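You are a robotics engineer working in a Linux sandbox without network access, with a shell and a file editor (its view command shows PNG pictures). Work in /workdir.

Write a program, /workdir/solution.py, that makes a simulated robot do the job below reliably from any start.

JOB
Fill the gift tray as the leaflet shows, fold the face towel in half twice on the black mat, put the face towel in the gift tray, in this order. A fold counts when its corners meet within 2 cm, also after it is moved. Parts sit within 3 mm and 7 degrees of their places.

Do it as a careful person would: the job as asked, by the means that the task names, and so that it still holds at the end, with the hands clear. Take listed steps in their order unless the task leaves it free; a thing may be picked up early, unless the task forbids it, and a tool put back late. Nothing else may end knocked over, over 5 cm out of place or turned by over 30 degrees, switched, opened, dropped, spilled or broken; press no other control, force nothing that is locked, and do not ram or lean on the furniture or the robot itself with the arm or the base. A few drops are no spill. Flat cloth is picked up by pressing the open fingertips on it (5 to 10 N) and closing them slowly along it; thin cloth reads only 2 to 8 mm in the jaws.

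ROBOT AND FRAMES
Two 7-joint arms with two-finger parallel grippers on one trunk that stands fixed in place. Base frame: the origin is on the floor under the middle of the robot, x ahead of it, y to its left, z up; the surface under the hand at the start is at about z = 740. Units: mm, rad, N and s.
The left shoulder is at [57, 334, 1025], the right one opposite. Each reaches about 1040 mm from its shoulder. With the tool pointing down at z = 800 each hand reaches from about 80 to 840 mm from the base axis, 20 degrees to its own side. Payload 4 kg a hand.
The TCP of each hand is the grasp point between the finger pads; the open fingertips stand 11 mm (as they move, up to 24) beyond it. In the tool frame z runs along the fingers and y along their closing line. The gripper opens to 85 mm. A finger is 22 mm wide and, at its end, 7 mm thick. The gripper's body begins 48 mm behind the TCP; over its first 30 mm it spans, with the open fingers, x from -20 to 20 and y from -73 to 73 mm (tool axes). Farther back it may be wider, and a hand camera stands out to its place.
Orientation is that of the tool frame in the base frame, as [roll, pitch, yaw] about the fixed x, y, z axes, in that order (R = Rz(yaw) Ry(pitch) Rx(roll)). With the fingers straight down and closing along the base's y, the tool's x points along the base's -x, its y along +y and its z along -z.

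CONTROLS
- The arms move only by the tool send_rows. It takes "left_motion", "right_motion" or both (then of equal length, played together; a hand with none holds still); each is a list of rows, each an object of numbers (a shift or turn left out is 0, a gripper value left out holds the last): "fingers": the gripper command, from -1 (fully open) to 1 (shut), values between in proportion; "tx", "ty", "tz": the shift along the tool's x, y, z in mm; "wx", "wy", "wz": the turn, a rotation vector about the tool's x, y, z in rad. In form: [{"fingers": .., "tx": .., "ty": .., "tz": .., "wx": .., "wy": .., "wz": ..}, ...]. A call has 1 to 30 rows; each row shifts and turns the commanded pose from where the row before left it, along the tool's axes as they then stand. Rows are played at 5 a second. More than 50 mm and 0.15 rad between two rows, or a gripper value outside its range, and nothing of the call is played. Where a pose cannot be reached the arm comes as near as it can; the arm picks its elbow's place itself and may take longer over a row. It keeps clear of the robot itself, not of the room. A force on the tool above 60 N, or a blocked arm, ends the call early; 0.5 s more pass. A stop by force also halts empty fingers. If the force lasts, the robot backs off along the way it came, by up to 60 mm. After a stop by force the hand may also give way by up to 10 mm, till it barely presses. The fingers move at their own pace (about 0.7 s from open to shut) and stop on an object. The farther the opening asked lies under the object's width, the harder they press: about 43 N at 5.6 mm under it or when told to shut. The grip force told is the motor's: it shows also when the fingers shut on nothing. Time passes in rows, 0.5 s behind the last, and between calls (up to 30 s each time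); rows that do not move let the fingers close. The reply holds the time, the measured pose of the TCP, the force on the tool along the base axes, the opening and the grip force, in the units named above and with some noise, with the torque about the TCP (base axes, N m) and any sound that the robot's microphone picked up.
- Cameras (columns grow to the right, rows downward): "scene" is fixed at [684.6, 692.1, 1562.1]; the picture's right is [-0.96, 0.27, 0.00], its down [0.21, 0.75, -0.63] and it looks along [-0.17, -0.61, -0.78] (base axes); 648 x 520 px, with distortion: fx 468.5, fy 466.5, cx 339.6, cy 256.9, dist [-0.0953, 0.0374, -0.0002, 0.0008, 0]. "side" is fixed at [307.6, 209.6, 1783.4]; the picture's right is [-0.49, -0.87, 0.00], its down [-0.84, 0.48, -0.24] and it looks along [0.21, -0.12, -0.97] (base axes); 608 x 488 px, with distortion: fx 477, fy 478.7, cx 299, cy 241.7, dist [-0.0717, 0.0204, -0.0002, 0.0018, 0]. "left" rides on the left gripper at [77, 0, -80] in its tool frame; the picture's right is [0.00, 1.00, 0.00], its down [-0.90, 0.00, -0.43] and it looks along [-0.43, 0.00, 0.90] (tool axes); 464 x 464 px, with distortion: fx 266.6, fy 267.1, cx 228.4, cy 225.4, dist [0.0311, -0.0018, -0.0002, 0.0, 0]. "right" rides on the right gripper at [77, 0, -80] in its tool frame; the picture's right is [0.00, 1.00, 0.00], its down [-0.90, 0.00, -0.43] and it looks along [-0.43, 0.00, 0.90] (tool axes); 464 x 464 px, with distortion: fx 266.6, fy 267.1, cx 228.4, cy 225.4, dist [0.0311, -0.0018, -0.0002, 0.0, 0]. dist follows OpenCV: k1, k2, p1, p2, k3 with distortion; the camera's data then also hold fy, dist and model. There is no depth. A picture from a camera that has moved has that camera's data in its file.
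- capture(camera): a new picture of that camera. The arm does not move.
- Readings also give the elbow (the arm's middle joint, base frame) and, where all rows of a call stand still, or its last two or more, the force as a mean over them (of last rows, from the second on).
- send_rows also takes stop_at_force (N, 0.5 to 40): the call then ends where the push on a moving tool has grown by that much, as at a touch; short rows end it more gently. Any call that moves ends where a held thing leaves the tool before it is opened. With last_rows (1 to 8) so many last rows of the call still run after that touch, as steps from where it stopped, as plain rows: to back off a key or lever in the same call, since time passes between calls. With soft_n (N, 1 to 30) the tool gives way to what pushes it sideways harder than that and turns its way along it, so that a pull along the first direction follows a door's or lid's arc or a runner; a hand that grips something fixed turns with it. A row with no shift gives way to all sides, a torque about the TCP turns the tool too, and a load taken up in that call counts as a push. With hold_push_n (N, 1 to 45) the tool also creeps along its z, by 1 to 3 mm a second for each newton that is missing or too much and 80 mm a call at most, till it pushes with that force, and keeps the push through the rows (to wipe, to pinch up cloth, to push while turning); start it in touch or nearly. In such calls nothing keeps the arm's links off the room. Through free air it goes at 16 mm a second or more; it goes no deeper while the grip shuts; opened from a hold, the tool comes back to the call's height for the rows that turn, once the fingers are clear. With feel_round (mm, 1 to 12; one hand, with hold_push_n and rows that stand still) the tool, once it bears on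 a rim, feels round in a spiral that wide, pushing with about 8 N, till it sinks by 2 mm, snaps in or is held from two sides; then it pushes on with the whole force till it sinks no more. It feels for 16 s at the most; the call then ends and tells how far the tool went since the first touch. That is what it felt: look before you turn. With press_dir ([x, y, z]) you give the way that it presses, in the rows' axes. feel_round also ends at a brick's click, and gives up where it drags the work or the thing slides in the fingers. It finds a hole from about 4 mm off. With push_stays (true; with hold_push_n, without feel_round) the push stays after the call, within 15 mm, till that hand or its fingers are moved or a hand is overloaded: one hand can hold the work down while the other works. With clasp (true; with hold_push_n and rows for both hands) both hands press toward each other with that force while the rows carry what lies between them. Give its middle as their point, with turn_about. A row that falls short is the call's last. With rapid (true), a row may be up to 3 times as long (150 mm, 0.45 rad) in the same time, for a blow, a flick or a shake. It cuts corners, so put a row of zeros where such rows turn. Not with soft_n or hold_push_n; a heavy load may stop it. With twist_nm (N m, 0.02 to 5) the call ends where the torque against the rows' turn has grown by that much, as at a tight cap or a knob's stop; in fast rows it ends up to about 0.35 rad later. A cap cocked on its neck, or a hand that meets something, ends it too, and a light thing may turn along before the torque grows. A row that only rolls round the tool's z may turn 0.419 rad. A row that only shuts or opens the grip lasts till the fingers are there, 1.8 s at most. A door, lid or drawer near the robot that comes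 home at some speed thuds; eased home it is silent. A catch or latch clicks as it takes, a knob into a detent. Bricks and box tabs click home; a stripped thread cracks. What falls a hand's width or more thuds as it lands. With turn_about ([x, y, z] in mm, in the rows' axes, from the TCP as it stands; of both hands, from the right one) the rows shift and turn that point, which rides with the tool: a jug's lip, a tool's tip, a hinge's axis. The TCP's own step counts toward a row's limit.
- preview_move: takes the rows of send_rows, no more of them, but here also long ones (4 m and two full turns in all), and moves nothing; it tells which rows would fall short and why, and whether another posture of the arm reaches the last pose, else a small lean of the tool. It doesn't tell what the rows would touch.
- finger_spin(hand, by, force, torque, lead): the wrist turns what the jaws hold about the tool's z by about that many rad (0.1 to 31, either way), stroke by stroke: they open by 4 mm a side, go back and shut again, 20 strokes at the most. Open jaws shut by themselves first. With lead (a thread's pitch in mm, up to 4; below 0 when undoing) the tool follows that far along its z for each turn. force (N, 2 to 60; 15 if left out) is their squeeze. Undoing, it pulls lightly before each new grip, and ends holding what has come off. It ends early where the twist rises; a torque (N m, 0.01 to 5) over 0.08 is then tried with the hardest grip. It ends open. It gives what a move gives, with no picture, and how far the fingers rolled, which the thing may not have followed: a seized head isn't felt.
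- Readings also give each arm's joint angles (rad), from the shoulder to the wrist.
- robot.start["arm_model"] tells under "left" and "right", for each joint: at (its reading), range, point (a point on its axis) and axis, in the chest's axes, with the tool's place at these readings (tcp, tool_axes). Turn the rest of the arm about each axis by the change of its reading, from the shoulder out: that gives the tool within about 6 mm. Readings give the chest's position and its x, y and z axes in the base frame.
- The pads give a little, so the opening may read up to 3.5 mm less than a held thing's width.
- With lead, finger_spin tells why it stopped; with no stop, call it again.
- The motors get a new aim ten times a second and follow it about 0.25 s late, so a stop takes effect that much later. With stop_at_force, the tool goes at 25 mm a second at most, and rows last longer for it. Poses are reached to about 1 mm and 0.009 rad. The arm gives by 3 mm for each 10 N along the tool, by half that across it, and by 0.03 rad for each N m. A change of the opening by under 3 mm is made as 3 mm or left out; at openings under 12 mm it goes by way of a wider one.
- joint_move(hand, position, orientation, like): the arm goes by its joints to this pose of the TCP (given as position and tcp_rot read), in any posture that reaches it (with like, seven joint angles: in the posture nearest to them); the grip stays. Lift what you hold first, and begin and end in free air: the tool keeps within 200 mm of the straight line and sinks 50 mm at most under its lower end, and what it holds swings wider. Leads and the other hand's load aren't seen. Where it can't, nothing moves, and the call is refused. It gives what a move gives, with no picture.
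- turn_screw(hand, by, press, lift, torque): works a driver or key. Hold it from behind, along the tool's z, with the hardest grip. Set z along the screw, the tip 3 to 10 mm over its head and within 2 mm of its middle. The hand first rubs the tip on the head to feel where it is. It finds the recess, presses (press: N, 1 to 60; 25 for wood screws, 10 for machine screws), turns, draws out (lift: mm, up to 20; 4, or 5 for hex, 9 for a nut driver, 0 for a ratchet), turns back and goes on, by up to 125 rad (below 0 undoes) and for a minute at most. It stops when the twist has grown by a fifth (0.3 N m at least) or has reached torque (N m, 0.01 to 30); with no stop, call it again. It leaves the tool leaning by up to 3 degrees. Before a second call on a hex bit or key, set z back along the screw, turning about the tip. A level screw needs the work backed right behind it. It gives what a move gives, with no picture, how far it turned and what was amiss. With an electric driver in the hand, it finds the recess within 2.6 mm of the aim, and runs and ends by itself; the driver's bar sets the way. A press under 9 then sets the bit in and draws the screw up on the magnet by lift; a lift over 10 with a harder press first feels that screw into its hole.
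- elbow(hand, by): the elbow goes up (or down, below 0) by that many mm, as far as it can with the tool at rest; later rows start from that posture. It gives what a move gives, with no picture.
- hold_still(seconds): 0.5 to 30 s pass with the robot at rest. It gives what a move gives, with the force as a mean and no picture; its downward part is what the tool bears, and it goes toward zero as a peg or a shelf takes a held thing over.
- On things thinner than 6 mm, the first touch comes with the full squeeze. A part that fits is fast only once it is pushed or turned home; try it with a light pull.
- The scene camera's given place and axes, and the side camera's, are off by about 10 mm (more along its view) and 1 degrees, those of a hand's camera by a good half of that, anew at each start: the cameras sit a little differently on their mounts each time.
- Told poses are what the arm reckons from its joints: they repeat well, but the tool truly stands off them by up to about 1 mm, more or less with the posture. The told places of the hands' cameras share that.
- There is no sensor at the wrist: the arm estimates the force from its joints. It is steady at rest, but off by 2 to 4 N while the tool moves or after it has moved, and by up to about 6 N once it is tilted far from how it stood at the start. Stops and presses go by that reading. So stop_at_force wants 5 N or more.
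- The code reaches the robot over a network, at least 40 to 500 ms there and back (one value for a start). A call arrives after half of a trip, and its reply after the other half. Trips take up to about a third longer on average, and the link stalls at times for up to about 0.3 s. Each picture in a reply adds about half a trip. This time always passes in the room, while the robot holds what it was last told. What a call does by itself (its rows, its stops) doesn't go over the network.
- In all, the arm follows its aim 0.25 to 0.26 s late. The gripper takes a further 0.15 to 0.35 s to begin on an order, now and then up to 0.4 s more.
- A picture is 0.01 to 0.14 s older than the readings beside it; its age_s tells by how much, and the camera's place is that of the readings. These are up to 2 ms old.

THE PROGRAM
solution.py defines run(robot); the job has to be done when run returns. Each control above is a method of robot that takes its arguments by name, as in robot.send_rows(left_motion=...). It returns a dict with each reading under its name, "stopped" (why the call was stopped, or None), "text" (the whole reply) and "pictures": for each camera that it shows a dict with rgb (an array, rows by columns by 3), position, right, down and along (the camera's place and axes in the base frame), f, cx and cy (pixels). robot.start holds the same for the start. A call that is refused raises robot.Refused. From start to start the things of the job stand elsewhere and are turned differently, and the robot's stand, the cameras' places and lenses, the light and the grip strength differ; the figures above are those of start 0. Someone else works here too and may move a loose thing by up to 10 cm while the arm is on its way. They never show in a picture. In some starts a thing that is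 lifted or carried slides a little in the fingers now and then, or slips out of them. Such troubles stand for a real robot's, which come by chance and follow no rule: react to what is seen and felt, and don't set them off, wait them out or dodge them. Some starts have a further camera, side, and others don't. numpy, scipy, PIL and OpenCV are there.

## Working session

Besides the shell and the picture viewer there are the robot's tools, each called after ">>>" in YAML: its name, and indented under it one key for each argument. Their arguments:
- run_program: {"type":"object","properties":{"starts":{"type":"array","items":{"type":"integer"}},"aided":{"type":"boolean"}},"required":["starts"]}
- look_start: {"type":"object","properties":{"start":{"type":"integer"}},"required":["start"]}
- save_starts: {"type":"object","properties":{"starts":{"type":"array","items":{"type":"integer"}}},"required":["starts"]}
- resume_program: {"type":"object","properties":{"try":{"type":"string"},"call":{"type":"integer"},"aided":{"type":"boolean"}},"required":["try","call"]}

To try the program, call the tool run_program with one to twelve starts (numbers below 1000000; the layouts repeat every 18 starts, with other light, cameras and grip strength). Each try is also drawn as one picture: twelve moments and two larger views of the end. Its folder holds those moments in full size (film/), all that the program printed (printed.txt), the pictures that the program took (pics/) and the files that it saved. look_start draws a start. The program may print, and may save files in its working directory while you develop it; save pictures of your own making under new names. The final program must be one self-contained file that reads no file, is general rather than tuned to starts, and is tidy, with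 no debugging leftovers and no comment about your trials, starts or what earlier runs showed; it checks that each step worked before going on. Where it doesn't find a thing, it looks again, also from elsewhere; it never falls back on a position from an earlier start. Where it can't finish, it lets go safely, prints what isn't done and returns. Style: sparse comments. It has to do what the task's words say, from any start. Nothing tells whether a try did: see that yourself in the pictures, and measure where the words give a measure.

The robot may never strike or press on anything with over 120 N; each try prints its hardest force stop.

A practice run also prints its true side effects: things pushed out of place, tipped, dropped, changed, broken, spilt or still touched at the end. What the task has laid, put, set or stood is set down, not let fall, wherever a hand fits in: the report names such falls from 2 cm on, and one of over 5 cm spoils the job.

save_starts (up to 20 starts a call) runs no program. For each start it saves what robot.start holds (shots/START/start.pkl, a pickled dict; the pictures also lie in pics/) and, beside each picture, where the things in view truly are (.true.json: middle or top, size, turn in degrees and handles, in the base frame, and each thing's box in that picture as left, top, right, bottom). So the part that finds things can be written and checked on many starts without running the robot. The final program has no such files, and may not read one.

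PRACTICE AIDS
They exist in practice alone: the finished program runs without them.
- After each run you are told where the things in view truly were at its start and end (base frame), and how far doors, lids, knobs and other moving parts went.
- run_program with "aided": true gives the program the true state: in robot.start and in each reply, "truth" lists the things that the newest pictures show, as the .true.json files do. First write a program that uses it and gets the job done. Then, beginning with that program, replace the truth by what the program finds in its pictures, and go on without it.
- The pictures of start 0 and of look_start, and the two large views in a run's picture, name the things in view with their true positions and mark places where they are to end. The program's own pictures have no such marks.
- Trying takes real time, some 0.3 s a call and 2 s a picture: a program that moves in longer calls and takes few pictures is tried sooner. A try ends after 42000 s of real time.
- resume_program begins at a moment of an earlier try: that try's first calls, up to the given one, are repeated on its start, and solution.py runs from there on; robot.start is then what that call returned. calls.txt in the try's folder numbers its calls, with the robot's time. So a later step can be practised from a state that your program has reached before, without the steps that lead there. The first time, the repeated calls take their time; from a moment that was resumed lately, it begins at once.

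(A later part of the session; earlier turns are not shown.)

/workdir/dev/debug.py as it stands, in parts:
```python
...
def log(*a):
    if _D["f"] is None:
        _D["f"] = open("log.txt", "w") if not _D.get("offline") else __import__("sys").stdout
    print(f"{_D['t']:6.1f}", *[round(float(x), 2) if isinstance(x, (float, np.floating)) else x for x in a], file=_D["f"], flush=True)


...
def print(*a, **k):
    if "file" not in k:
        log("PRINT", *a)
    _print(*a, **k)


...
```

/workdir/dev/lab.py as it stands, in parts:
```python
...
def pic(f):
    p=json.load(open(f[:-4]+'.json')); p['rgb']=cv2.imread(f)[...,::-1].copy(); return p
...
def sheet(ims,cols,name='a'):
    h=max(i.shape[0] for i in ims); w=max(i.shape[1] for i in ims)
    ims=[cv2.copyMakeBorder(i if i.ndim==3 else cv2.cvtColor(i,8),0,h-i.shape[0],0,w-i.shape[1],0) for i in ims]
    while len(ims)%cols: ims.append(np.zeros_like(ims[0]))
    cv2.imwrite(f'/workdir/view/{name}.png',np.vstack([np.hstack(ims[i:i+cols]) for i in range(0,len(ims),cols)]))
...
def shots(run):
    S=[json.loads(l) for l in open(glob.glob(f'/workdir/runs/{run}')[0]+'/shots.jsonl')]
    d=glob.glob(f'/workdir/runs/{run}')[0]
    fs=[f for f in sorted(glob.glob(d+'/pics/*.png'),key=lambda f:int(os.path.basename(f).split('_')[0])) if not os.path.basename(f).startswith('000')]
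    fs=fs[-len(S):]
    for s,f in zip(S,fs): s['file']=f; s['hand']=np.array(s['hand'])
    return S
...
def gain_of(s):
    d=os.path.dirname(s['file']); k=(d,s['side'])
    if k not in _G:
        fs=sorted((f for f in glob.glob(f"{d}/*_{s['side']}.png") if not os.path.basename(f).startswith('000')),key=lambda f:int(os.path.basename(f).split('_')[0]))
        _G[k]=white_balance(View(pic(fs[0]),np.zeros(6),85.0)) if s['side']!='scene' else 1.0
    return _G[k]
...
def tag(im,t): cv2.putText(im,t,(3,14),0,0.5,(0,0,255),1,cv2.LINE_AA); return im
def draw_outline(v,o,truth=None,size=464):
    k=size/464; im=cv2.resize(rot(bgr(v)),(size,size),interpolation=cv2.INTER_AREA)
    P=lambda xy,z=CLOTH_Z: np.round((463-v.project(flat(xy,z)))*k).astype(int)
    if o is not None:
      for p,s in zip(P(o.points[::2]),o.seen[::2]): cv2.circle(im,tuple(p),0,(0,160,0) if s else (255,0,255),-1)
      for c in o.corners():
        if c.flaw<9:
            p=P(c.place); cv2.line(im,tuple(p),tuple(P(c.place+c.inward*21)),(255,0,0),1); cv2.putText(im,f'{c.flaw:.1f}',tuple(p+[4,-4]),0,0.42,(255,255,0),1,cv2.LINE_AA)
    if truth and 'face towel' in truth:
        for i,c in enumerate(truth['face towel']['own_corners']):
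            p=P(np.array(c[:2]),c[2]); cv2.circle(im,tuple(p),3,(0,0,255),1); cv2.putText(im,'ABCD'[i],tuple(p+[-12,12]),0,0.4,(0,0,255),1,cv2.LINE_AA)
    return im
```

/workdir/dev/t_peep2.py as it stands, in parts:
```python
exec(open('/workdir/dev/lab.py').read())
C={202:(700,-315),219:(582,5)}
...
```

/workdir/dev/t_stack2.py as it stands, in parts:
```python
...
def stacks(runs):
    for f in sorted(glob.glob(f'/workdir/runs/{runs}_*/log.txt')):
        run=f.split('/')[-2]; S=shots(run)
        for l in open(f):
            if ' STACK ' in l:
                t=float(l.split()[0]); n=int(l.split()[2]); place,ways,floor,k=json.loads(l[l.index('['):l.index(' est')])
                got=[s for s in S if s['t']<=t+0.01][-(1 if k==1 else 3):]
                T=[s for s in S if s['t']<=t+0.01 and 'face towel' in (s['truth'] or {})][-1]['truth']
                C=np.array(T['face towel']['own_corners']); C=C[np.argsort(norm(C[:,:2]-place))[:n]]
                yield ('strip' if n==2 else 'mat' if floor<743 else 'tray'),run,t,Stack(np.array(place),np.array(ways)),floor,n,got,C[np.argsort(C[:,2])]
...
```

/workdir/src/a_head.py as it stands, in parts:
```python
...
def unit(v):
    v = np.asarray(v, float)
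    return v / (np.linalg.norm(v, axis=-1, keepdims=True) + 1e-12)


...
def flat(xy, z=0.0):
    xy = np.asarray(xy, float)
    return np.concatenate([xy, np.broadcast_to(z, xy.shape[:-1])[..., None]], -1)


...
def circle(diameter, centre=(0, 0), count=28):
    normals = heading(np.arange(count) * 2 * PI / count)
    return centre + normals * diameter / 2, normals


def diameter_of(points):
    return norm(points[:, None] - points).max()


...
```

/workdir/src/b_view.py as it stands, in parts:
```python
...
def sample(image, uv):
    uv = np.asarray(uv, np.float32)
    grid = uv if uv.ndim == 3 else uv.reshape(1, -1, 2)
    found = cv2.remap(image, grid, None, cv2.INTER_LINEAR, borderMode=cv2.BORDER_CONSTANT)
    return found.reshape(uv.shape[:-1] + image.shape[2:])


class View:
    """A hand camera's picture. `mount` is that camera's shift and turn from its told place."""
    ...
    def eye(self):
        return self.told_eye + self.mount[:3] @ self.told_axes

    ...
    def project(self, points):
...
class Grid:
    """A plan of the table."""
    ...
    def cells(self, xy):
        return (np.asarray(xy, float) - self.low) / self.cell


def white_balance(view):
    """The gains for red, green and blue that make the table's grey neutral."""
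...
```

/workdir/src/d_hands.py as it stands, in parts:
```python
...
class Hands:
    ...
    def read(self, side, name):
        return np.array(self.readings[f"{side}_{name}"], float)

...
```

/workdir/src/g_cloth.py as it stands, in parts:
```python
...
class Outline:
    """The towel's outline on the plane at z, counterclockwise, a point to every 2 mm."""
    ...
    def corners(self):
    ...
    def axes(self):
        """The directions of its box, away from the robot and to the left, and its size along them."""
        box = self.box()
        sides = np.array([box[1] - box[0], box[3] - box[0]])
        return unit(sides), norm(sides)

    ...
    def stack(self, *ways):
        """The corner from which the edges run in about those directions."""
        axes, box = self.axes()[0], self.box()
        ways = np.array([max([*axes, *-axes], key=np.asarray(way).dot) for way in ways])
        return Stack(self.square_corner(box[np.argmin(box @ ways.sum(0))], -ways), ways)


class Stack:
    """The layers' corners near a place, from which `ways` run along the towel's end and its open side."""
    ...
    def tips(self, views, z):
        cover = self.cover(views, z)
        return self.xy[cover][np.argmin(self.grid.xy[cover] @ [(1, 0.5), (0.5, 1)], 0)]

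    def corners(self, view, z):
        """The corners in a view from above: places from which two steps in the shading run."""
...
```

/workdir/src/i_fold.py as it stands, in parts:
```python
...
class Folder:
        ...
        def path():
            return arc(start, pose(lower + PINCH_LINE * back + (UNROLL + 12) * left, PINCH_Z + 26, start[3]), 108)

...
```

```bash
cd /workdir && cat src/a_head.py src/b_view.py
```

```text
"""Fill the gift tray, fold the face towel twice on the mat and lay it in the tray.

Lengths are in mm and angles in rad, in the base frame unless a comment says otherwise.
"""
from contextlib import suppress
from copy import copy
from dataclasses import dataclass, replace
from itertools import permutations, product

import cv2
import numpy as np
from scipy.ndimage import gaussian_filter1d, maximum_filter1d
from scipy.optimize import least_squares
from scipy.spatial.transform import Rotation

PI = np.pi
SIDES = ("left", "right")
SIGN = {"left": 1, "right": -1}
OTHER = {"left": "right", "right": "left"}

TABLE_Z = 740.0
MAT_Z = 742.0
MAT_SIZE = (340.0, 430.0)
HIGH_Z = 1060.0     # a hand is clear of everything on the table
OVER_Z = 915.0      # a hand is clear of everything in the work area

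# Tray frame: origin in the middle of its top, x towards the pockets.
TRAY_SIZE = (305.5, 192.0)
TRAY_HEIGHT = 30.0
BAY_X, BAY_SIZE = -31.8, (230.0, 181.7)
BAY_DEPTH = 25.0
POCKET_X, POCKET_DEPTH = 117.8, 17.5


class Trouble(Exception):
    """A step that could not be done."""


class Slip(Trouble):
    """The held thing has left the fingers."""


class Unseen(Trouble):
    """A thing is not in the picture."""


SETBACKS = (Trouble, ValueError, cv2.error)     # a picture that makes no sense can also upset the sums


def insist(action, *arguments):
    for _ in range(2):
        with suppress(Trouble):
            return action(*arguments)
    return action(*arguments)


def likeliest(options):
    return max(options, key=lambda option: option[0])


def cheapest(options):
    return min(options, key=lambda option: option[0], default=(np.inf, None))


# ---------------------------------------------------------------- geometry

def unit(v):
    v = np.asarray(v, float)
    return v / (np.linalg.norm(v, axis=-1, keepdims=True) + 1e-12)


def norm(v):
    return np.linalg.norm(v, axis=-1)


def heading(angle):
    return np.stack([np.cos(angle), np.sin(angle)], -1)


def angle_of(v):
    return np.arctan2(v[..., 1], v[..., 0])


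def across(v):
    return np.stack([-v[..., 1], v[..., 0]], -1)


def wrap(angle, period=2 * PI):
    return (angle + period / 2) % period - period / 2


def pose(xy, z, yaw=0.0, tilt=(0.0, 0.0)):
    """Place, yaw about the vertical, then a tilt that swings the lower end towards `tilt`."""
    return np.array([xy[0], xy[1], z, yaw, tilt[0], tilt[1]], float)


def turn_of(q):
    return (Rotation.from_rotvec([q[5], -q[4], 0]) * Rotation.from_rotvec([0, 0, q[3]])).as_matrix()


def pose_of(place, turn, near_yaw=0.0):
    tilt = -unit(turn[:2, 2]) * np.arccos(np.clip(turn[2, 2], -1, 1))
    x_axis = Rotation.from_rotvec([-tilt[1], tilt[0], 0]).apply(turn[:, 0])
    return np.r_[place, near_yaw + wrap(angle_of(x_axis) - near_yaw), tilt]


def to_base(q, points):
    return np.asarray(points, float) @ turn_of(q).T + q[:3]


def to_local(q, points):
    return (np.asarray(points, float) - q[:3]) @ turn_of(q)


def carried(q, hand, new_hand):
    """The pose of a held thing after the hand has moved."""
    turn = turn_of(new_hand) @ turn_of(hand).T
    return pose_of(new_hand[:3] + turn @ (q[:3] - hand[:3]), turn @ turn_of(q))


def raised(q, by):
    return q + [0, 0, by, 0, 0, 0]


def shifted(q, xy):
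    return q + np.r_[xy, 0, 0, 0, 0]


def at_height(q, z):
    return raised(q, z - q[2])


def flat(xy, z=0.0):
    xy = np.asarray(xy, float)
    return np.concatenate([xy, np.broadcast_to(z, xy.shape[:-1])[..., None]], -1)


def rectangle(size, centre=(0, 0), step=6.0, inset=3.0):
    """Points along a rectangle's sides, with their outward normals."""
    points, normals = [], []
    for axis, side in product((0, 1), (1, -1)):
        half = size[1 - axis] / 2 - inset
        normal = np.eye(2)[axis] * side
        along = np.linspace(-half, half, max(3, int(2 * half / step)))
        points.append(centre + normal * size[axis] / 2 + np.outer(along, across(normal)))
        normals.append(np.tile(normal, (len(along), 1)))
    return np.vstack(points), np.vstack(normals)


def circle(diameter, centre=(0, 0), count=28):
    normals = heading(np.arange(count) * 2 * PI / count)
    return centre + normals * diameter / 2, normals


def diameter_of(points):
    return norm(points[:, None] - points).max()


def is_apart(xy, others):
    return all(norm(xy - other) > 18 for other in others)


def box_gap(q, size, xy):
    """Distance of points outside a level rectangle; below 0 inside."""
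    ahead = heading(q[3])
    offset = np.asarray(xy, float) - q[:2]
    over = np.abs(np.stack([offset @ ahead, offset @ across(ahead)], -1)) - np.divide(size, 2)
    return norm(np.maximum(over, 0)) + np.minimum(over.max(-1), 0)


# ---------------------------------------------------------------- pictures

def band(x, low, high, soft):
    return np.clip(np.minimum(x - low, high - x) / soft + 0.5, 0, 1)


def sample(image, uv):
    uv = np.asarray(uv, np.float32)
    grid = uv if uv.ndim == 3 else uv.reshape(1, -1, 2)
    found = cv2.remap(image, grid, None, cv2.INTER_LINEAR, borderMode=cv2.BORDER_CONSTANT)
    return found.reshape(uv.shape[:-1] + image.shape[2:])


class View:
    """A hand camera's picture. `mount` is that camera's shift and turn from its told place."""

    def __init__(self, picture, mount, opening, gain=1.0):
        self.mount = mount
        self.told_eye = np.array(picture["position"], float)
        self.told_axes = np.array([picture["right"], picture["down"], picture["along"]], float)
        self.lens = np.array([[picture["f"], 0, picture["cx"]],
                              [0, picture.get("fy", picture["f"]), picture["cy"]], [0, 0, 1.0]])
        self.dist = np.array(picture.get("dist", np.zeros(5)), float)
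        self.rgb = cv2.GaussianBlur((picture["rgb"] / 255 * gain).astype(np.float32), (0, 0), 0.6)
        self.clear = self.past_fingers(self.rgb.shape[:2], opening)
        self.hue, self.sat, self.val = cv2.split(cv2.cvtColor(self.rgb, cv2.COLOR_RGB2HSV))
        self.tints = {}

    def past_fingers(self, shape, opening):
        """1 where the gripper does not block the view."""
        inner = opening / 250
        finger = np.array([[inner - 0.05, 0.2], [inner, 0.13], [inner + 0.16, 0.13], [inner + 0.45, 0.4],
                           [2, 0.4], [2, 2], [0, 2], [0, 0.66], [inner - 0.05, 0.66], [inner - 0.02, 0.45],
                           [inner - 0.05, 0.33]])
        clear = np.zeros(shape, np.float32)
        clear[2:-2, 2:-2] = 1
        for side in (1, -1):
            corners = finger * [side, 1] * np.diag(self.lens)[:2] + self.lens[:2, 2]
            cv2.fillPoly(clear, [corners.astype(np.int32)], 0)
        return clear

    @property
    def eye(self):
        return self.told_eye + self.mount[:3] @ self.told_axes

    @property
    def axes(self):
        return Rotation.from_rotvec(self.mount[3:]).as_matrix() @ self.told_axes

    def project(self, points):
        seen = (np.asarray(points, float) - self.eye) @ self.axes.T
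        x, y = np.moveaxis(np.clip(seen[..., :2] / np.maximum(seen[..., 2:], 1e-3), -1.6, 1.6), -1, 0)
        k1, k2, p1, p2, k3 = self.dist
        r2 = x * x + y * y
        gain = 1 + r2 * (k1 + r2 * (k2 + r2 * k3))
        bent = np.stack([x * gain + 2 * p1 * x * y + p2 * (r2 + 2 * x * x),
                         y * gain + 2 * p2 * x * y + p1 * (r2 + 2 * y * y)], -1)
        return bent * np.diag(self.lens)[:2] + self.lens[:2, 2]

    def on_plane(self, uv, z):
        ideal = cv2.undistortPoints(np.asarray(uv, float).reshape(-1, 1, 2), self.lens, self.dist)[:, 0]
        rays = flat(ideal, 1.0) @ self.axes
        return self.eye + rays * (z - self.eye[2]) / np.minimum(rays[:, 2:], -0.05)

    def sees(self, points):
        return sample(self.clear, self.project(points)) > 0.99

    def without(self, bodies):
        """This view with what lies behind the hulls of some point sets left out."""
        view = copy(self)
        view.clear = self.clear.copy()
        for points in bodies:
            hull = cv2.convexHull(np.round(self.project(points)).astype(np.int32))
            cv2.fillConvexPoly(view.clear, hull, 0)
            cv2.polylines(view.clear, [hull], True, 0, 3)
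        return view

    def tint(self, low, high, sat, val=0.12):
        """0 to 1: how well each pixel lies in a range of hues, in degrees."""
        key = (low, high, sat, val)
        if key not in self.tints:
            hue = (self.hue - low + 30) % 360 - 30
            self.tints[key] = band(hue, 0, high - low, 4) * band(self.sat, sat, 9, 0.1) * band(self.val, val, 9, 0.06)
        return self.tints[key]


class Grid:
    """A plan of the table."""

    def __init__(self, low, high, cell):
        self.low, self.cell = np.array(low, float), cell
        xs, ys = (np.arange(a, b, cell) for a, b in zip(low, high))
        self.xy = np.stack(np.meshgrid(xs, ys), -1)

    def plan(self, views, image_of, z):
        """Mean of the views' images on the plane at z, and where any of them sees it."""
        total = count = 0
        for view in views:
            uv = view.project(flat(self.xy, z))
            seen = sample(view.clear, uv) > 0.99
            total, count = total + sample(image_of(view), uv) * seen, count + seen
        return (total / np.maximum(count, 1)).astype(np.float32), count > 0

    def cells(self, xy):
        return (np.asarray(xy, float) - self.low) / self.cell


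def white_balance(view):
    """The gains for red, green and blue that make the table's grey neutral."""
    points = flat(Grid((200, -380), (750, 380), 6).xy.reshape(-1, 2), TABLE_Z)
    pixels = sample(view.rgb, view.project(points))[view.sees(points)]
    gain = np.ones(3)
    for limit in (0.36, 0.16, 0.1):
        tinted = pixels * gain
        grey = pixels[(np.ptp(tinted, axis=1) < limit * tinted.max(1)) & (pixels.max(1) < 0.97)]
        if len(grey) > 200:
            grey = grey[grey.max(1) > 0.6 * np.percentile(grey.max(1), 90)]
            gain = np.median(grey.mean(1, keepdims=True) / grey, axis=0)
    return gain


def find_rectangle(grid, likeness, size, yaws):
    """Best (score, place, yaw) of a rectangle that is like the thing inside and unlike it round about."""
    span = np.arange(-(n := int(np.hypot(*size) / 2 / grid.cell) + 6), n + 1) * grid.cell
    offsets = np.stack(np.meshgrid(span, span), -1)
    best = (-np.inf, None, None)
    for yaw in yaws:
        gap = box_gap(pose((0, 0), 0, yaw), size, offsets)
        inside, rim, ring = gap < 0, (gap < 0) & (gap > -25), (gap > 3) & (gap < 25)
        kernel = (inside / inside.sum() + rim / rim.sum() - ring / ring.sum()) / 3
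        score = cv2.filter2D(likeness, -1, kernel.astype(np.float32), borderType=cv2.BORDER_CONSTANT)
        at = np.unravel_index(score.argmax(), score.shape)
        if score[at] > best[0]:
            best = (float(score[at]), grid.xy[at], yaw)
    return best


def find_edges(view, image, points, tangents, outward, reach):
    """Where `image` rises most in the outward direction near each outline point.

    Returns the places in the picture, the normals there and the strength of each edge, NaN if it is hidden.
    """
    uv = view.project(points)
    normal = unit(across(view.project(points + tangents) - uv))
    normal *= np.sign(np.sum(normal * (view.project(points + outward) - uv), 1))[:, None]
    steps = np.arange(-reach - 1.5, reach + 1.6, 0.5)
    line = uv[:, None] + normal[:, None] * steps[:, None]
    profile = sum(sample(image, line + side * across(normal)[:, None]) for side in (-1, 0, 1)) / 3
    rise = profile[:, 4:] - profile[:, :-4]
    rise = norm(rise) if rise.ndim == 3 else rise
    index = np.argmax(rise[:, 1:-1] * (1 - 0.4 * (steps[3:-3] / reach) ** 2), 1) + 1
    before, peak, after = (rise[np.arange(len(uv)), index + k] for k in (-1, 0, 1))
    shift = np.clip((after - before) / np.maximum(2 * (2 * peak - before - after), 1e-6), -1, 1)
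    strength = np.where(sample(view.clear, line).min(1) > 0.99, peak * (peak >= np.maximum(before, after)), np.nan)
    return uv + normal * (steps[index + 2] + shift / 2)[:, None], normal, strength


def fit_outline(views, outline, start, spread, reaches, mount_spread=None):
    """Move a thing's pose until its outline lies on the pictures' edges.

    outline(view, pose) yields (image, points, tangents, outward), the vectors in the thing's frame.
    With mount_spread the camera's mount is fitted too. Returns the pose and the share of the
    visible outline that lies on an edge.
    """
    mount = views[0].mount
    free = 6 if mount_spread is None else 12
    prior = np.r_[start, mount][:free]
    scale = np.r_[spread, () if mount_spread is None else mount_spread]
    state, visible = np.zeros(free), 0

    def apply(x):
        values = prior + x * scale
        if free > 6:
            mount[:] = values[6:]
        return values[:6]

    def misses(x):
        q = apply(x)
        return np.concatenate([np.sum((view.project(to_base(q, points)) - edge) * normal, 1)
                               for view, points, edge, normal, _ in matches])

    for reach in reaches:
        q, matches, visible = apply(state), [], 0
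        turn = turn_of(q)
        for view in views:
            for image, points, tangents, outward in outline(view, q):
                if not len(points):
                    continue
                placed = to_base(q, points)
                edge, normal, strength = find_edges(view, image, placed, tangents @ turn.T,
                                                    outward @ turn.T, reach)
                found = strength > 0.025
                visible += np.isfinite(strength).sum()
                matches.append((view, points[found], edge[found], normal[found], strength[found]))
        if sum(len(match[1]) for match in matches) < 12:
            return apply(np.zeros(free)), 0.0
        weight = np.sqrt(np.minimum(np.concatenate([match[4] for match in matches]) / 0.1, 1))
        soft = reach / 4

        def cost(x):
            miss = misses(x) / soft
            return np.r_[weight * soft * np.sign(miss) * np.sqrt(np.log1p(miss ** 2)), x * 0.7]

        state = least_squares(cost, state, method="lm", max_nfev=8 * free).x
    return apply(state), float(np.sum(np.abs(misses(state)) < 1.2) / max(visible, 1))
```

```bash
cd /workdir && cat > dev/t_set.py <<'EOF'
exec(open('/workdir/dev/lab.py').read())
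def stacks(runs):
    for f in sorted(glob.glob(f'/workdir/runs/{runs}_*/log.txt')):
        run=f.split('/')[-2]; S=shots(run)
        L=[l for l in open(f) if ' STACK ' in l]
        for l in L:
            t=float(l.split()[0]); n=int(l.split()[2]); place,ways,floor,k=json.loads(l[l.index('['):l.index(' est')])
            if k==1: continue
            got=[s for s in S if s['t']<=t+0.01][-3:]
            T=[s for s in S if s['t']<=t+0.01 and 'face towel' in (s['truth'] or {})]
            C=None
            if T:
                C=np.array(T[-1]['truth']['face towel']['own_corners']); C=C[np.argsort(C[:,2])]
            yield dict(run=run,t=t,place=np.array(place),ways=np.array(ways),floor=floor,files=[s['file'] for s in got],mount=np.array(got[0]['mount']),gain=gain_of(got[0]),C=C,est=float(l.split()[-1]),last=l is L[-1])
D=[]
for r in ['03[7-9]','04[0-7]','049','05[01]']: D+=list(stacks(r))
for d in sorted(glob.glob('/workdir/runs/048_*')+glob.glob('/workdir/runs/052_*')):
    fs=sorted(glob.glob(d+'/pics/*_right.png'),key=lambda f:int(os.path.basename(f).split('_')[0]))
    gain=white_balance(View(pic(fs[1]),np.zeros(6),85.))
    z=[pic(f)['position'][2] for f in fs[-14:]]
    k=max(i for i in range(1,len(z)) if z[i]<965 and z[i-1]<965 and z[i-3]>1050)-14
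    files=[fs[k-2],fs[k-1],fs[k]]
    V=[View(pic(f),np.zeros(6),85.,gain) for f in [fs[k-3]]+files]
    o=Outline(V[0],V[0].eye[:2],758)
    st=o.stack(unit(V[3].axes[2,:2]),unit(V[2].axes[2,:2]))
    P=st.corners(V[1],745+18); Q=st.tips(V[2:],749)
    D.append(dict(run=d.split('/')[-1],t=0,place=st.place,ways=st.ways,floor=745.,files=files,mount=np.zeros(6),gain=gain,C=None,est=diameter_of(np.vstack([P,Q])),last=True))
pickle.dump(D,open('/workdir/dev/set.pkl','wb'))
print(len(D),sum(d['C'] is not None for d in D))
for i,d in enumerate(D):
    if d['C'] is not None: print(i,d['run'],round(d['t']),'est %.0f true %.0f'%(d['est'],diameter_of(d['C'][:,:2])),str(np.c_[(d['C'][:,:2]-d['place'])@d['ways'].T,d['C'][:,2]-d['floor']].round().astype(int).tolist()).replace(' ',''))
EOF
python dev/t_set.py
```

```text
75 51
0 042_start124 704 est 14 true 12 [[14,-1,3],[6,5,6],[3,-2,12],[4,6,26]]
1 042_start124 1602 est 18 true 14 [[8,10,2],[11,11,8],[1,3,10],[14,-1,22]]
2 042_start125 698 est 16 true 13 [[17,4,2],[5,5,17],[4,3,26],[16,4,37]]
3 042_start125 1114 est 19 true 13 [[8,4,6],[9,8,14],[5,3,18],[18,2,37]]
4 042_start126 806 est 13 true 12 [[9,0,6],[6,7,10],[3,-2,16],[6,10,31]]
5 042_start126 1397 est 14 true 12 [[11,6,5],[8,8,14],[3,5,17],[15,7,34]]
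6 042_start126 1820 est 12 true 11 [[7,3,4],[0,6,9],[2,3,16],[7,13,25]]
7 042_start127 1519 est 12 true 10 [[9,-3,5],[2,4,6],[4,3,15],[7,7,26]]
8 042_start127 2072 est 19 true 19 [[4,6,3],[-1,10,8],[4,5,14],[16,0,26]]
9 042_start129 1232 est 11 true 14 [[7,1,4],[0,13,8],[3,3,17],[2,8,32]]
10 042_start129 1808 est 8 true 10 [[5,7,4],[1,11,9],[3,3,15],[9,5,23]]
11 042_start130 855 est 18 true 18 [[1,-2,4],[7,5,10],[9,1,17],[7,16,37]]
12 042_start130 1377 est 10 true 10 [[9,-2,5],[3,6,7],[3,1,14],[7,2,24]]
13 042_start131 1000 est 18 true 16 [[13,-2,2],[4,11,6],[5,6,13],[4,11,23]]
14 042_start132 1046 est 13 true 30 [[-4,27,2],[14,6,3],[6,-1,6],[7,13,16]]
15 042_start133 681 est 17 true 16 [[5,2,4],[5,7,10],[5,5,16],[20,2,35]]
16 042_start133 1014 est 17 true 13 [[11,1,3],[2,9,4],[2,6,12],[5,7,29]]
17 042_start134 718 est 22 true 20 [[1,2,3],[2,3,9],[2,11,14],[20,3,22]]
18 042_start134 1235 est 15 true 11 [[2,5,7],[10,0,7],[4,5,15],[5,11,30]]
19 042_start134 1821 est 17 true 18 [[1,3,5],[7,5,15],[2,6,19],[19,5,31]]
20 043_start136 772 est 13 true 11 [[8,-2,4],[1,4,10],[4,0,16],[5,9,26]]
21 043_start137 935 est 11 true 10 [[9,0,4],[0,4,8],[3,3,15],[7,6,29]]
22 043_start138 807 est 7 true 9 [[6,6,5],[0,8,10],[3,4,16],[9,5,26]]
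23 043_start139 699 est 18 true 16 [[5,1,3],[0,6,8],[4,1,16],[2,16,24]]
24 043_start139 1200 est 17 true 13 [[8,4,3],[-2,8,8],[1,3,16],[2,15,21]]
25 043_start139 1826 est 22 true 22 [[-4,6,4],[7,11,9],[4,8,15],[18,7,32]]
26 043_start139 2394 est 18 true 16 [[9,-4,4],[-1,8,6],[2,4,14],[1,10,29]]
27 043_start139 2978 est 13 true 15 [[5,12,4],[-1,16,6],[3,2,13],[5,5,28]]
28 043_start140 866 est 11 true 12 [[11,5,3],[1,11,7],[2,3,13],[5,4,22]]
29 043_start141 686 est 14 true 13 [[9,-2,3],[2,2,9],[5,2,17],[5,11,23]]
30 043_start142 759 est 21 true 20 [[8,6,4],[0,19,7],[1,5,14],[6,0,24]]
31 043_start142 1288 est 9 true 10 [[6,5,2],[-1,8,6],[0,-1,12],[6,0,21]]
32 043_start143 674 est 9 true 13 [[4,7,2],[1,11,8],[4,3,14],[8,0,22]]
33 043_start144 1217 est 18 true 16 [[7,12,6],[8,13,14],[0,8,17],[15,15,35]]
34 043_start144 1684 est 9 true 9 [[6,7,4],[0,10,8],[2,2,13],[7,4,24]]
35 043_start145 819 est 8 true 7 [[2,1,3],[-1,7,9],[2,3,15],[2,4,21]]
36 043_start146 785 est 14 true 13 [[9,0,4],[0,5,7],[1,2,16],[2,11,25]]
37 043_start147 830 est 11 true 14 [[7,10,4],[-1,14,8],[1,4,13],[10,5,23]]
38 044_start151 791 est 19 true 16 [[5,-1,4],[7,3,10],[4,3,15],[20,3,31]]
39 044_start151 1259 est 12 true 8 [[9,4,6],[7,6,11],[3,6,16],[12,7,34]]
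40 044_start152 977 est 14 true 12 [[7,-1,4],[0,5,8],[2,4,16],[2,11,23]]
41 044_start153 805 est 8 true 9 [[5,-2,3],[0,5,8],[2,0,15],[5,3,23]]
42 044_start155 658 est 5 true 17 [[4,2,4],[20,-4,9],[5,-2,14],[4,2,28]]
43 044_start156 745 est 9 true 9 [[9,-4,6],[2,2,9],[5,2,18],[9,6,26]]
44 044_start158 705 est 17 true 17 [[7,11,3],[0,11,8],[3,2,15],[17,11,26]]
45 044_start158 1306 est 12 true 16 [[14,-1,3],[7,13,7],[7,1,16],[7,8,21]]
46 044_start165 969 est 17 true 15 [[13,4,4],[8,5,9],[1,5,12],[16,2,26]]
47 044_start165 1847 est 15 true 13 [[1,9,6],[9,0,6],[4,2,16],[4,12,32]]
48 044_start169 762 est 15 true 15 [[10,-1,3],[3,0,9],[5,4,16],[16,7,23]]
49 044_start174 760 est 8 true 16 [[6,0,6],[-1,15,10],[1,2,15],[1,7,26]]
50 044_start176 715 est 14 true 13 [[7,13,3],[13,5,7],[2,1,8],[15,4,24]]
```

```bash
cd /workdir && cat > dev/t_sec.py <<'EOF'
exec(open('/workdir/dev/lab.py').read())
D=pickle.load(open('/workdir/dev/set.pkl','rb'))
def V(d,k): return View(pic(d['files'][k]),d['mount'],85.,d['gain'])
def section(d,k=1,cell=1/3.2,depth=4):
    a,b=d['ways'][::1 if k==1 else -1]
    v=V(d,k); g=Grid((-15,-18),(80,62),cell)
    P=flat(d['place']+depth*b+g.xy[...,:1]*a,d['floor']+g.xy[...,1])
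    im=(np.clip(sample(v.rgb,v.project(P))[...,::-1]**0.8,0,1)*255).astype(np.uint8).copy()
    if d['C'] is not None:
        for c in d['C']:
            e=v.eye; s=((d['place']+depth*b-e[:2])@b)/((c-e)[:2]@b); p=e+s*(c-e)
            cv2.circle(im,tuple(g.cells([(p[:2]-d['place'])@a,p[2]-d['floor']]).astype(int)),2,(0,0,255),-1)
    return im[::-1].copy()
if __name__=='__main__':
    a,b=int(sys.argv[1]),int(sys.argv[2])
    sheet([tag(section(d,int(sys.argv[3]) if len(sys.argv)>3 else 1),f"{i} {d['run'][-3:]} e{d['est']:.0f} "+('' if d['C'] is None else 't%.0f'%diameter_of(d['C'][:,:2]))) for i,d in list(enumerate(D))[a:b]],5)
EOF
python dev/t_sec.py 50 75
```

```text
(no output)
```

View /workdir/view/a.png

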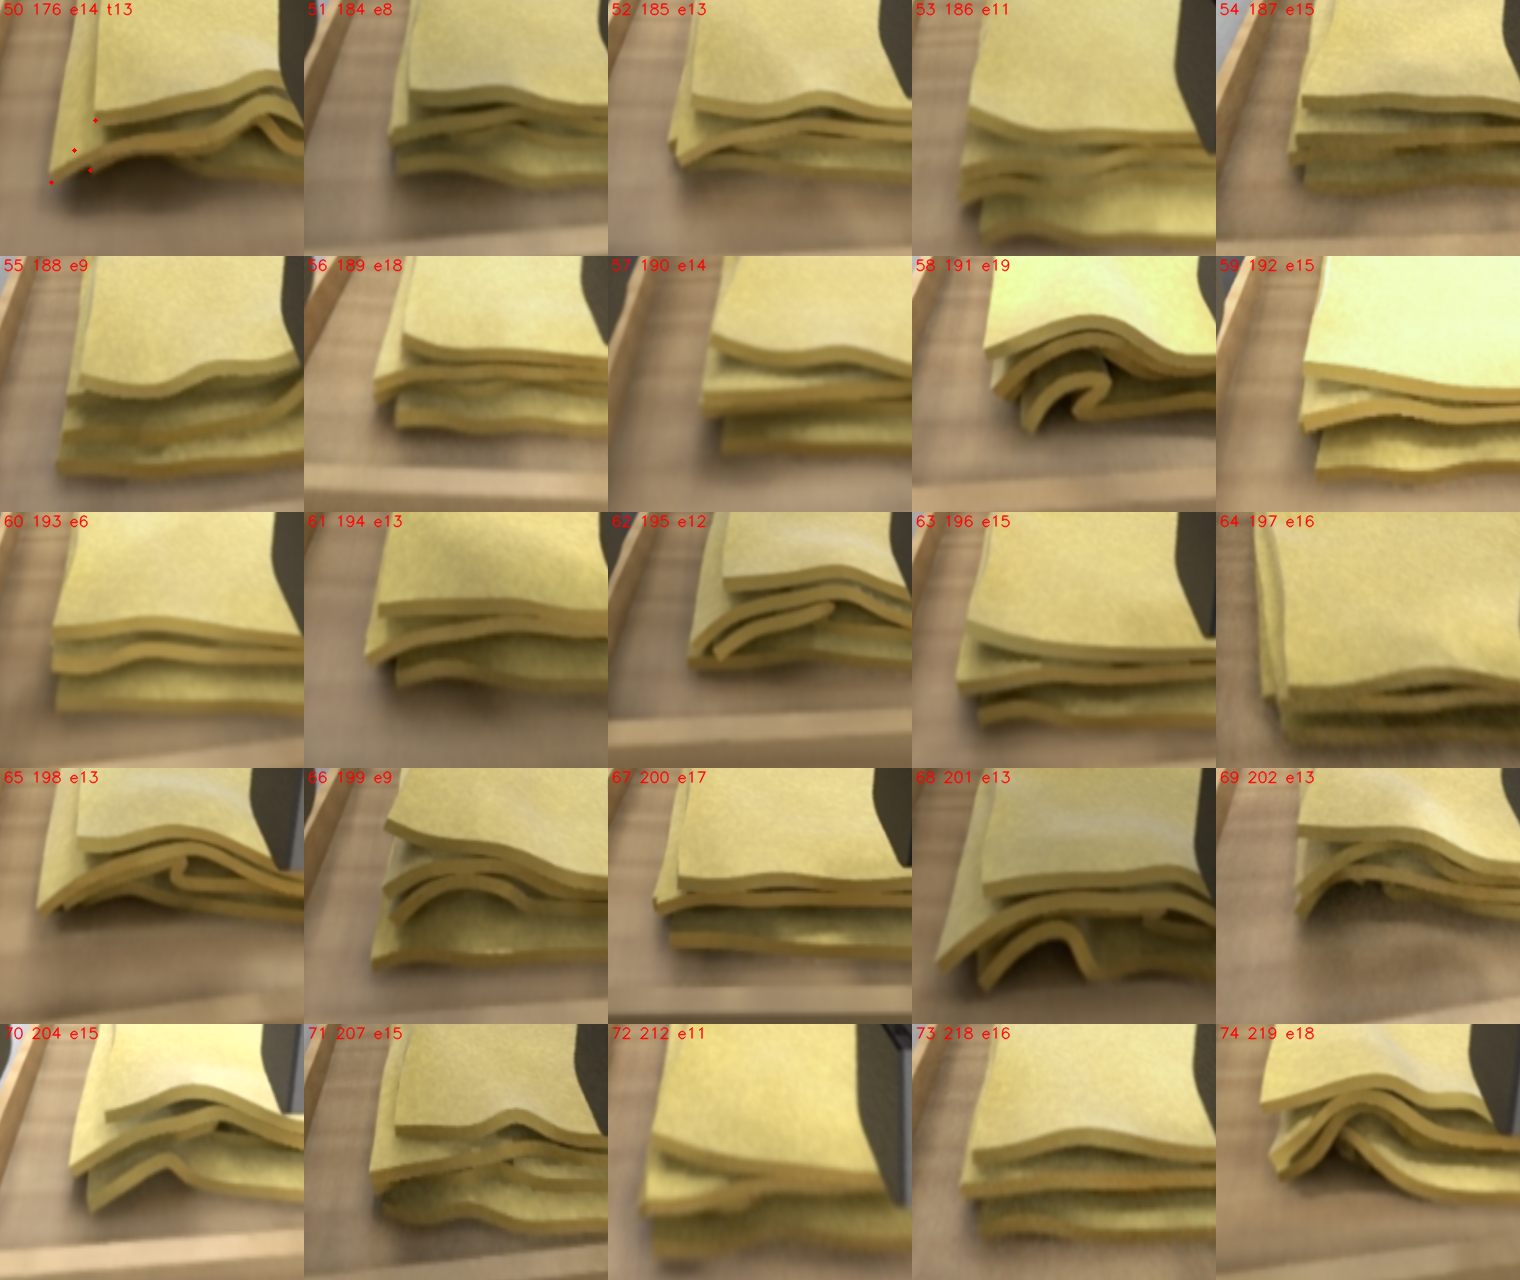

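```bash
cd /workdir && python dev/t_sec.py 0 25 && cp view/a.png view/b.png && python dev/t_sec.py 25 50
```

```text
(no output)
```

View /workdir/view/b.png

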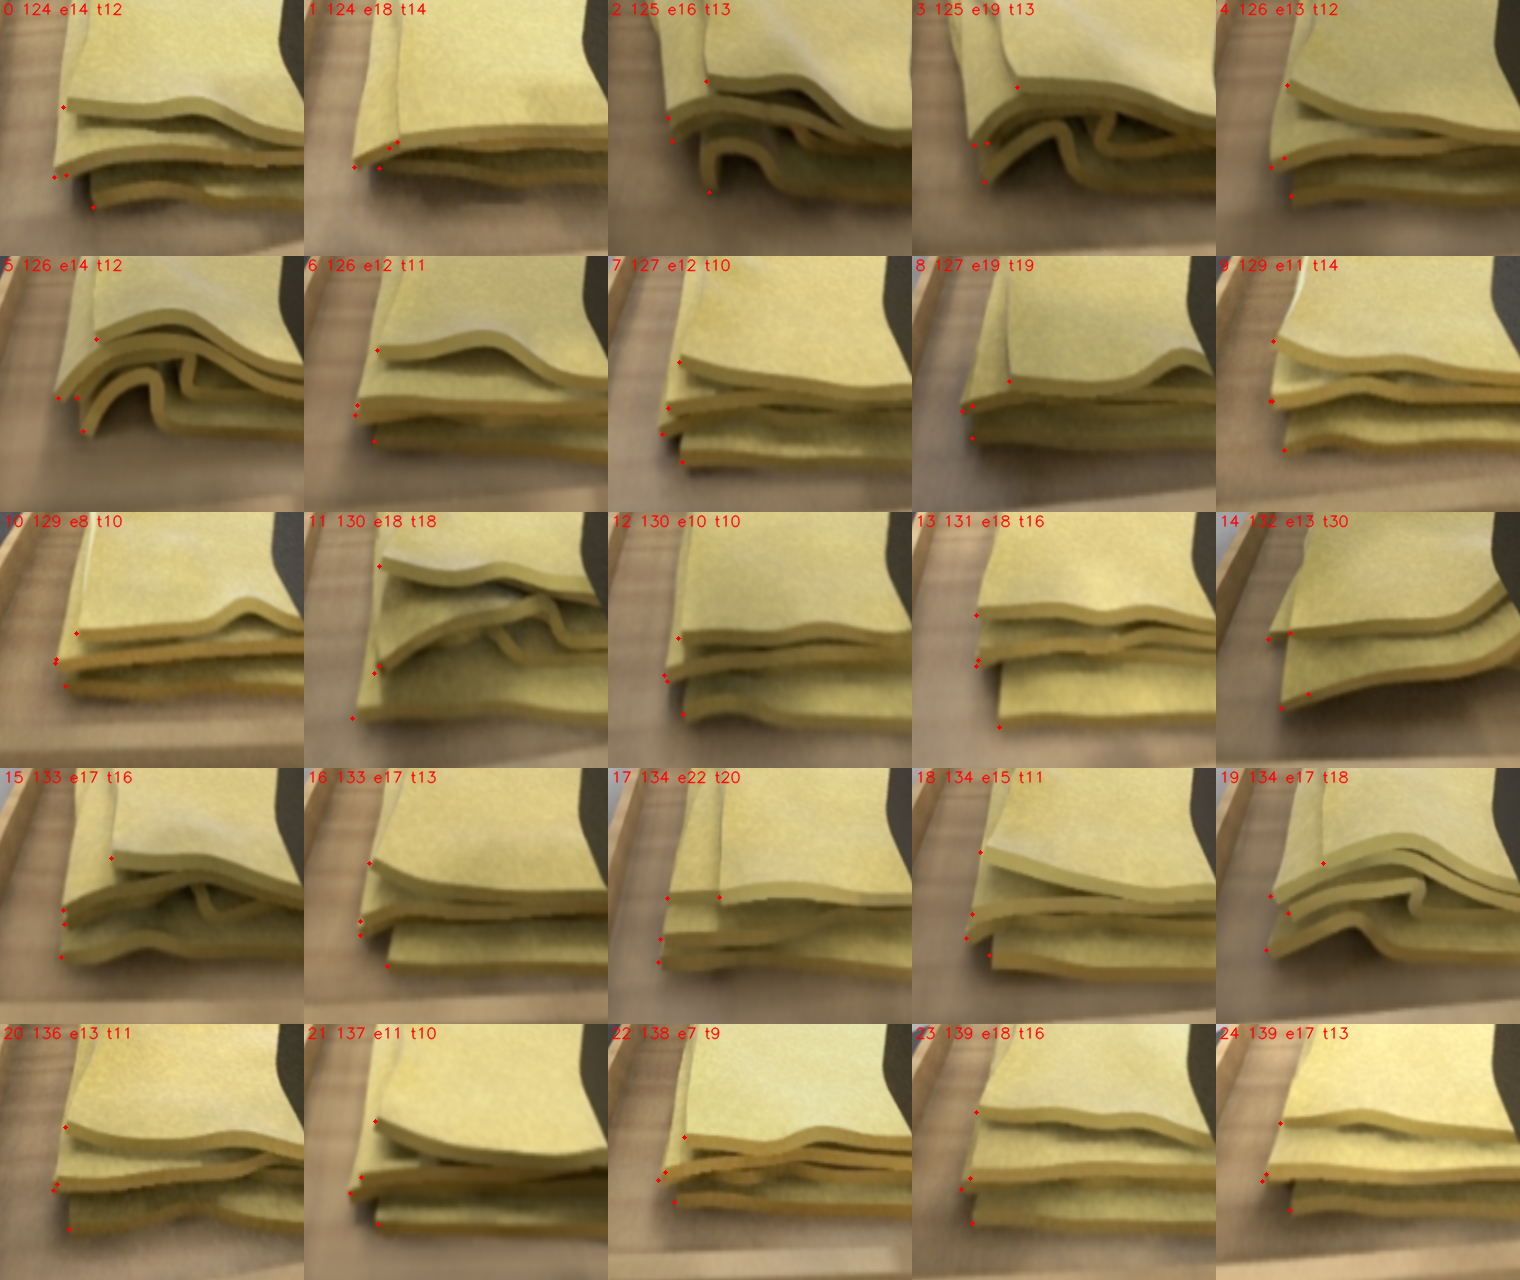

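View /workdir/view/a.png

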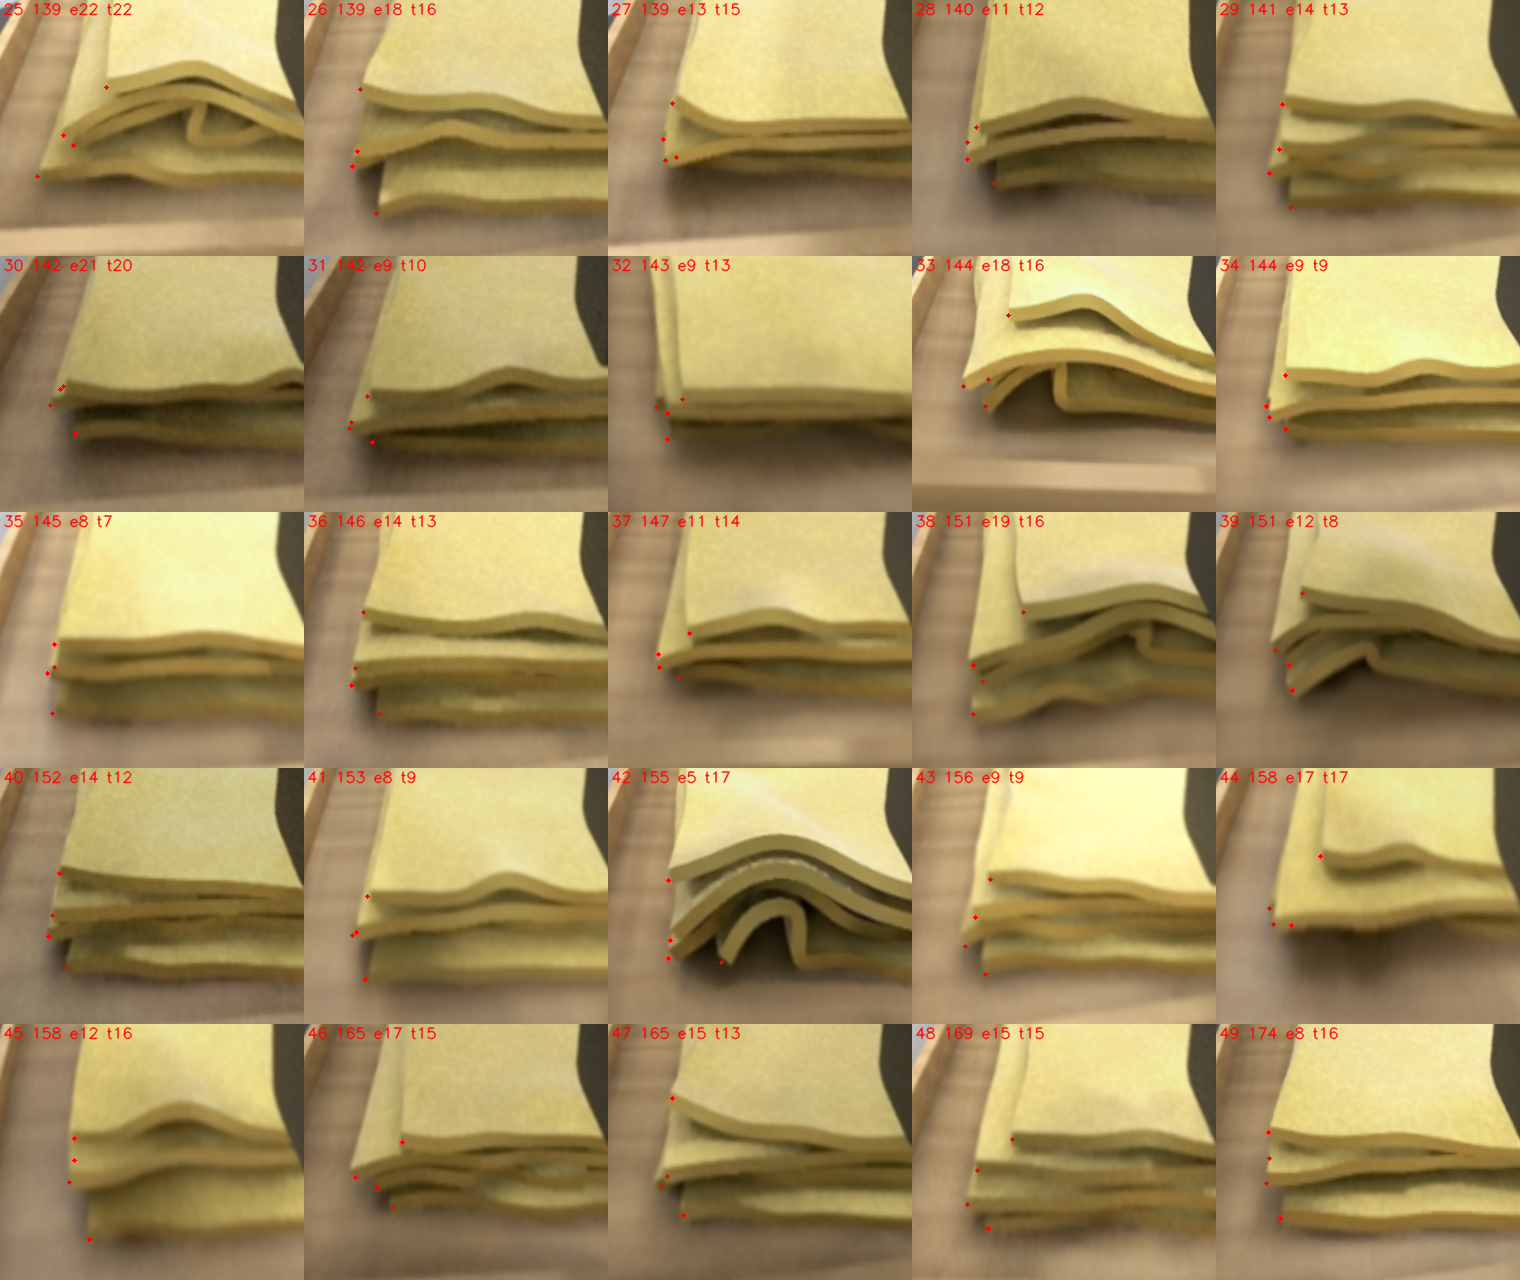

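```bash
cd /workdir && cat > dev/t_arch.py <<'EOF'
import sys; __name__='x'
exec(open('/workdir/dev/t_sec.py').read())
TRUE={69:21.6,74:35}
R=[];ims=[]
for i,d in enumerate(D):
    st=Stack(d['place'],d['ways']); Vs=[V(d,k) for k in range(3)]
    est=diameter_of(np.vstack([st.corners(Vs[0],d['floor']+18),st.tips(Vs[1:],d['floor']+4)]))
    out=[]
    for k in (1,2):
        cover=st.cover([Vs[k]],d['floor']+4); c=cover if k==1 else cover.T
        edge=np.where(c.any(0),c.argmax(0),999)[:90]
        water=edge-np.maximum(np.minimum.accumulate(edge),np.minimum.accumulate(edge[::-1])[::-1])
        out+= [water.max(), edge[40:80].max()-edge[:80].min()]
        im=(np.clip(sample(Vs[k].rgb,Vs[k].project(flat(st.xy,d['floor']+4)))[...,::-1],0,1)*255).astype(np.uint8).copy()
        im[cover&(cv2.erode(cover.astype(np.uint8),np.ones((3,3)))==0)]=(255,0,0); ims.append(tag(im[::-1].copy(),str(i)))
    R.append((i,est,TRUE.get(i,-1) if d['C'] is None else diameter_of(d['C'][:,:2]),*out))
print(' | '.join('%d e%.0f t%.0f w%d s%d w%d s%d'%r for r in sorted(R,key=lambda r:-r[3])))
sheet(ims,14)
EOF
python dev/t_arch.py
```

```text
5 e14 t12 w16 s17 w0 s6 | 39 e12 t8 w14 s14 w0 s6 | 74 e18 t35 w13 s20 w2 s2 | 68 e13 t-1 w12 s14 w3 s7 | 2 e16 t13 w11 s15 w2 s12 | 69 e13 t22 w10 s11 w3 s4 | 33 e18 t16 w9 s11 w0 s9 | 58 e19 t-1 w9 s12 w0 s3 | 3 e19 t13 w7 s10 w0 s6 | 19 e17 t18 w7 s8 w0 s4 | 42 e5 t17 w7 s10 w1 s1 | 70 e15 t-1 w7 s11 w1 s2 | 65 e13 t-1 w6 s7 w1 s3 | 20 e13 t11 w5 s6 w1 s2 | 0 e14 t12 w4 s5 w2 s2 | 44 e17 t17 w4 s4 w0 s5 | 50 e14 t13 w4 s4 w2 s5 | 30 e21 t20 w3 s3 w3 s5 | 48 e15 t15 w3 s3 w4 s5 | 72 e11 t-1 w3 s4 w1 s2 | 1 e19 t14 w2 s4 w2 s2 | 4 e13 t12 w2 s2 w1 s6 | 9 e11 t14 w2 s2 w1 s4 | 10 e8 t10 w2 s3 w1 s6 | 11 e18 t18 w2 s2 w0 s3 | 12 e10 t10 w2 s3 w1 s2 | 15 e17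 t16 w2 s4 w1 s2 | 25 e22 t22 w2 s3 w1 s3 | 26 e18 t16 w2 s2 w1 s3 | 32 e9 t13 w2 s3 w2 s2 | 43 e9 t9 w2 s2 w1 s6 | 66 e9 t-1 w2 s2 w1 s1 | 71 e15 t-1 w2 s4 w1 s2 | 8 e20 t19 w1 s2 w1 s4 | 13 e18 t16 w1 s1 w2 s2 | 14 e31 t30 w1 s6 w3 s16 | 16 e17 t13 w1 s1 w1 s3 | 17 e22 t20 w1 s2 w3 s3 | 18 e15 t11 w1 s2 w1 s1 | 21 e11 t10 w1 s1 w0 s1 | 22 e7 t9 w1 s3 w1 s3 | 23 e18 t16 w1 s2 w3 s3 | 24 e17 t13 w1 s2 w1 s4 | 27 e13 t15 w1 s1 w2 s3 | 28 e11 t12 w1 s2 w1 s2 | 29 e14 t13 w1 s2 w1 s1 | 31 e9 t10 w1 s1 w2 s3 | 34 e9 t9 w1 s1 w1 s1 | 35 e8 t7 w1 s2 w2 s2 | 36 e14 t13 w1 s2 w1 s2 | 37 e11 t14 w1 s4 w0 s1 | 38 e19 t16 w1 s7 w1 s1 | 40 e14 t12 w1 s2 w1 s2 | 45 e12 t16 w1 s1 w1 s2 | 46 e17 t15 w1 s4 w2 s3 | 47 e15 t13 w1 s2 w3 s4 | 51 e8 t-1 w1 s4 w1 s3 | 52 e13 t-1 w1 s3 w1 s3 | 53 e11 t-1 w1 s2 w4 s4 | 54 e15 t-1 w1 s3 w3 s5 | 55 e9 t-1 w1 s2 w2 s2 | 56 e18 t-1 w1 s1 w1 s2 | 57 e14 t-1 w1 s10 w5 s5 | 60 e6 t-1 w1 s1 w3 s3 | 61 e13 t-1 w1 s2 w2 s2 | 62 e12 t-1 w1 s3 w3 s6 | 63 e15 t-1 w1 s2 w0 s2 | 64 e16 t-1 w1 s2 w5 s5 | 73 e16 t-1 w1 s2 w1 s1 | 6 e12 t11 w0 s1 w1 s4 | 7 e12 t10 w0 s1 w1 s3 | 41 e8 t9 w0 s1 w1 s0 | 49 e8 t16 w0 s1 w3 s4 | 59 e15 t-1 w0 s2 w2 s2 | 67 e17 t-1 w0 s1 w1 s1
```

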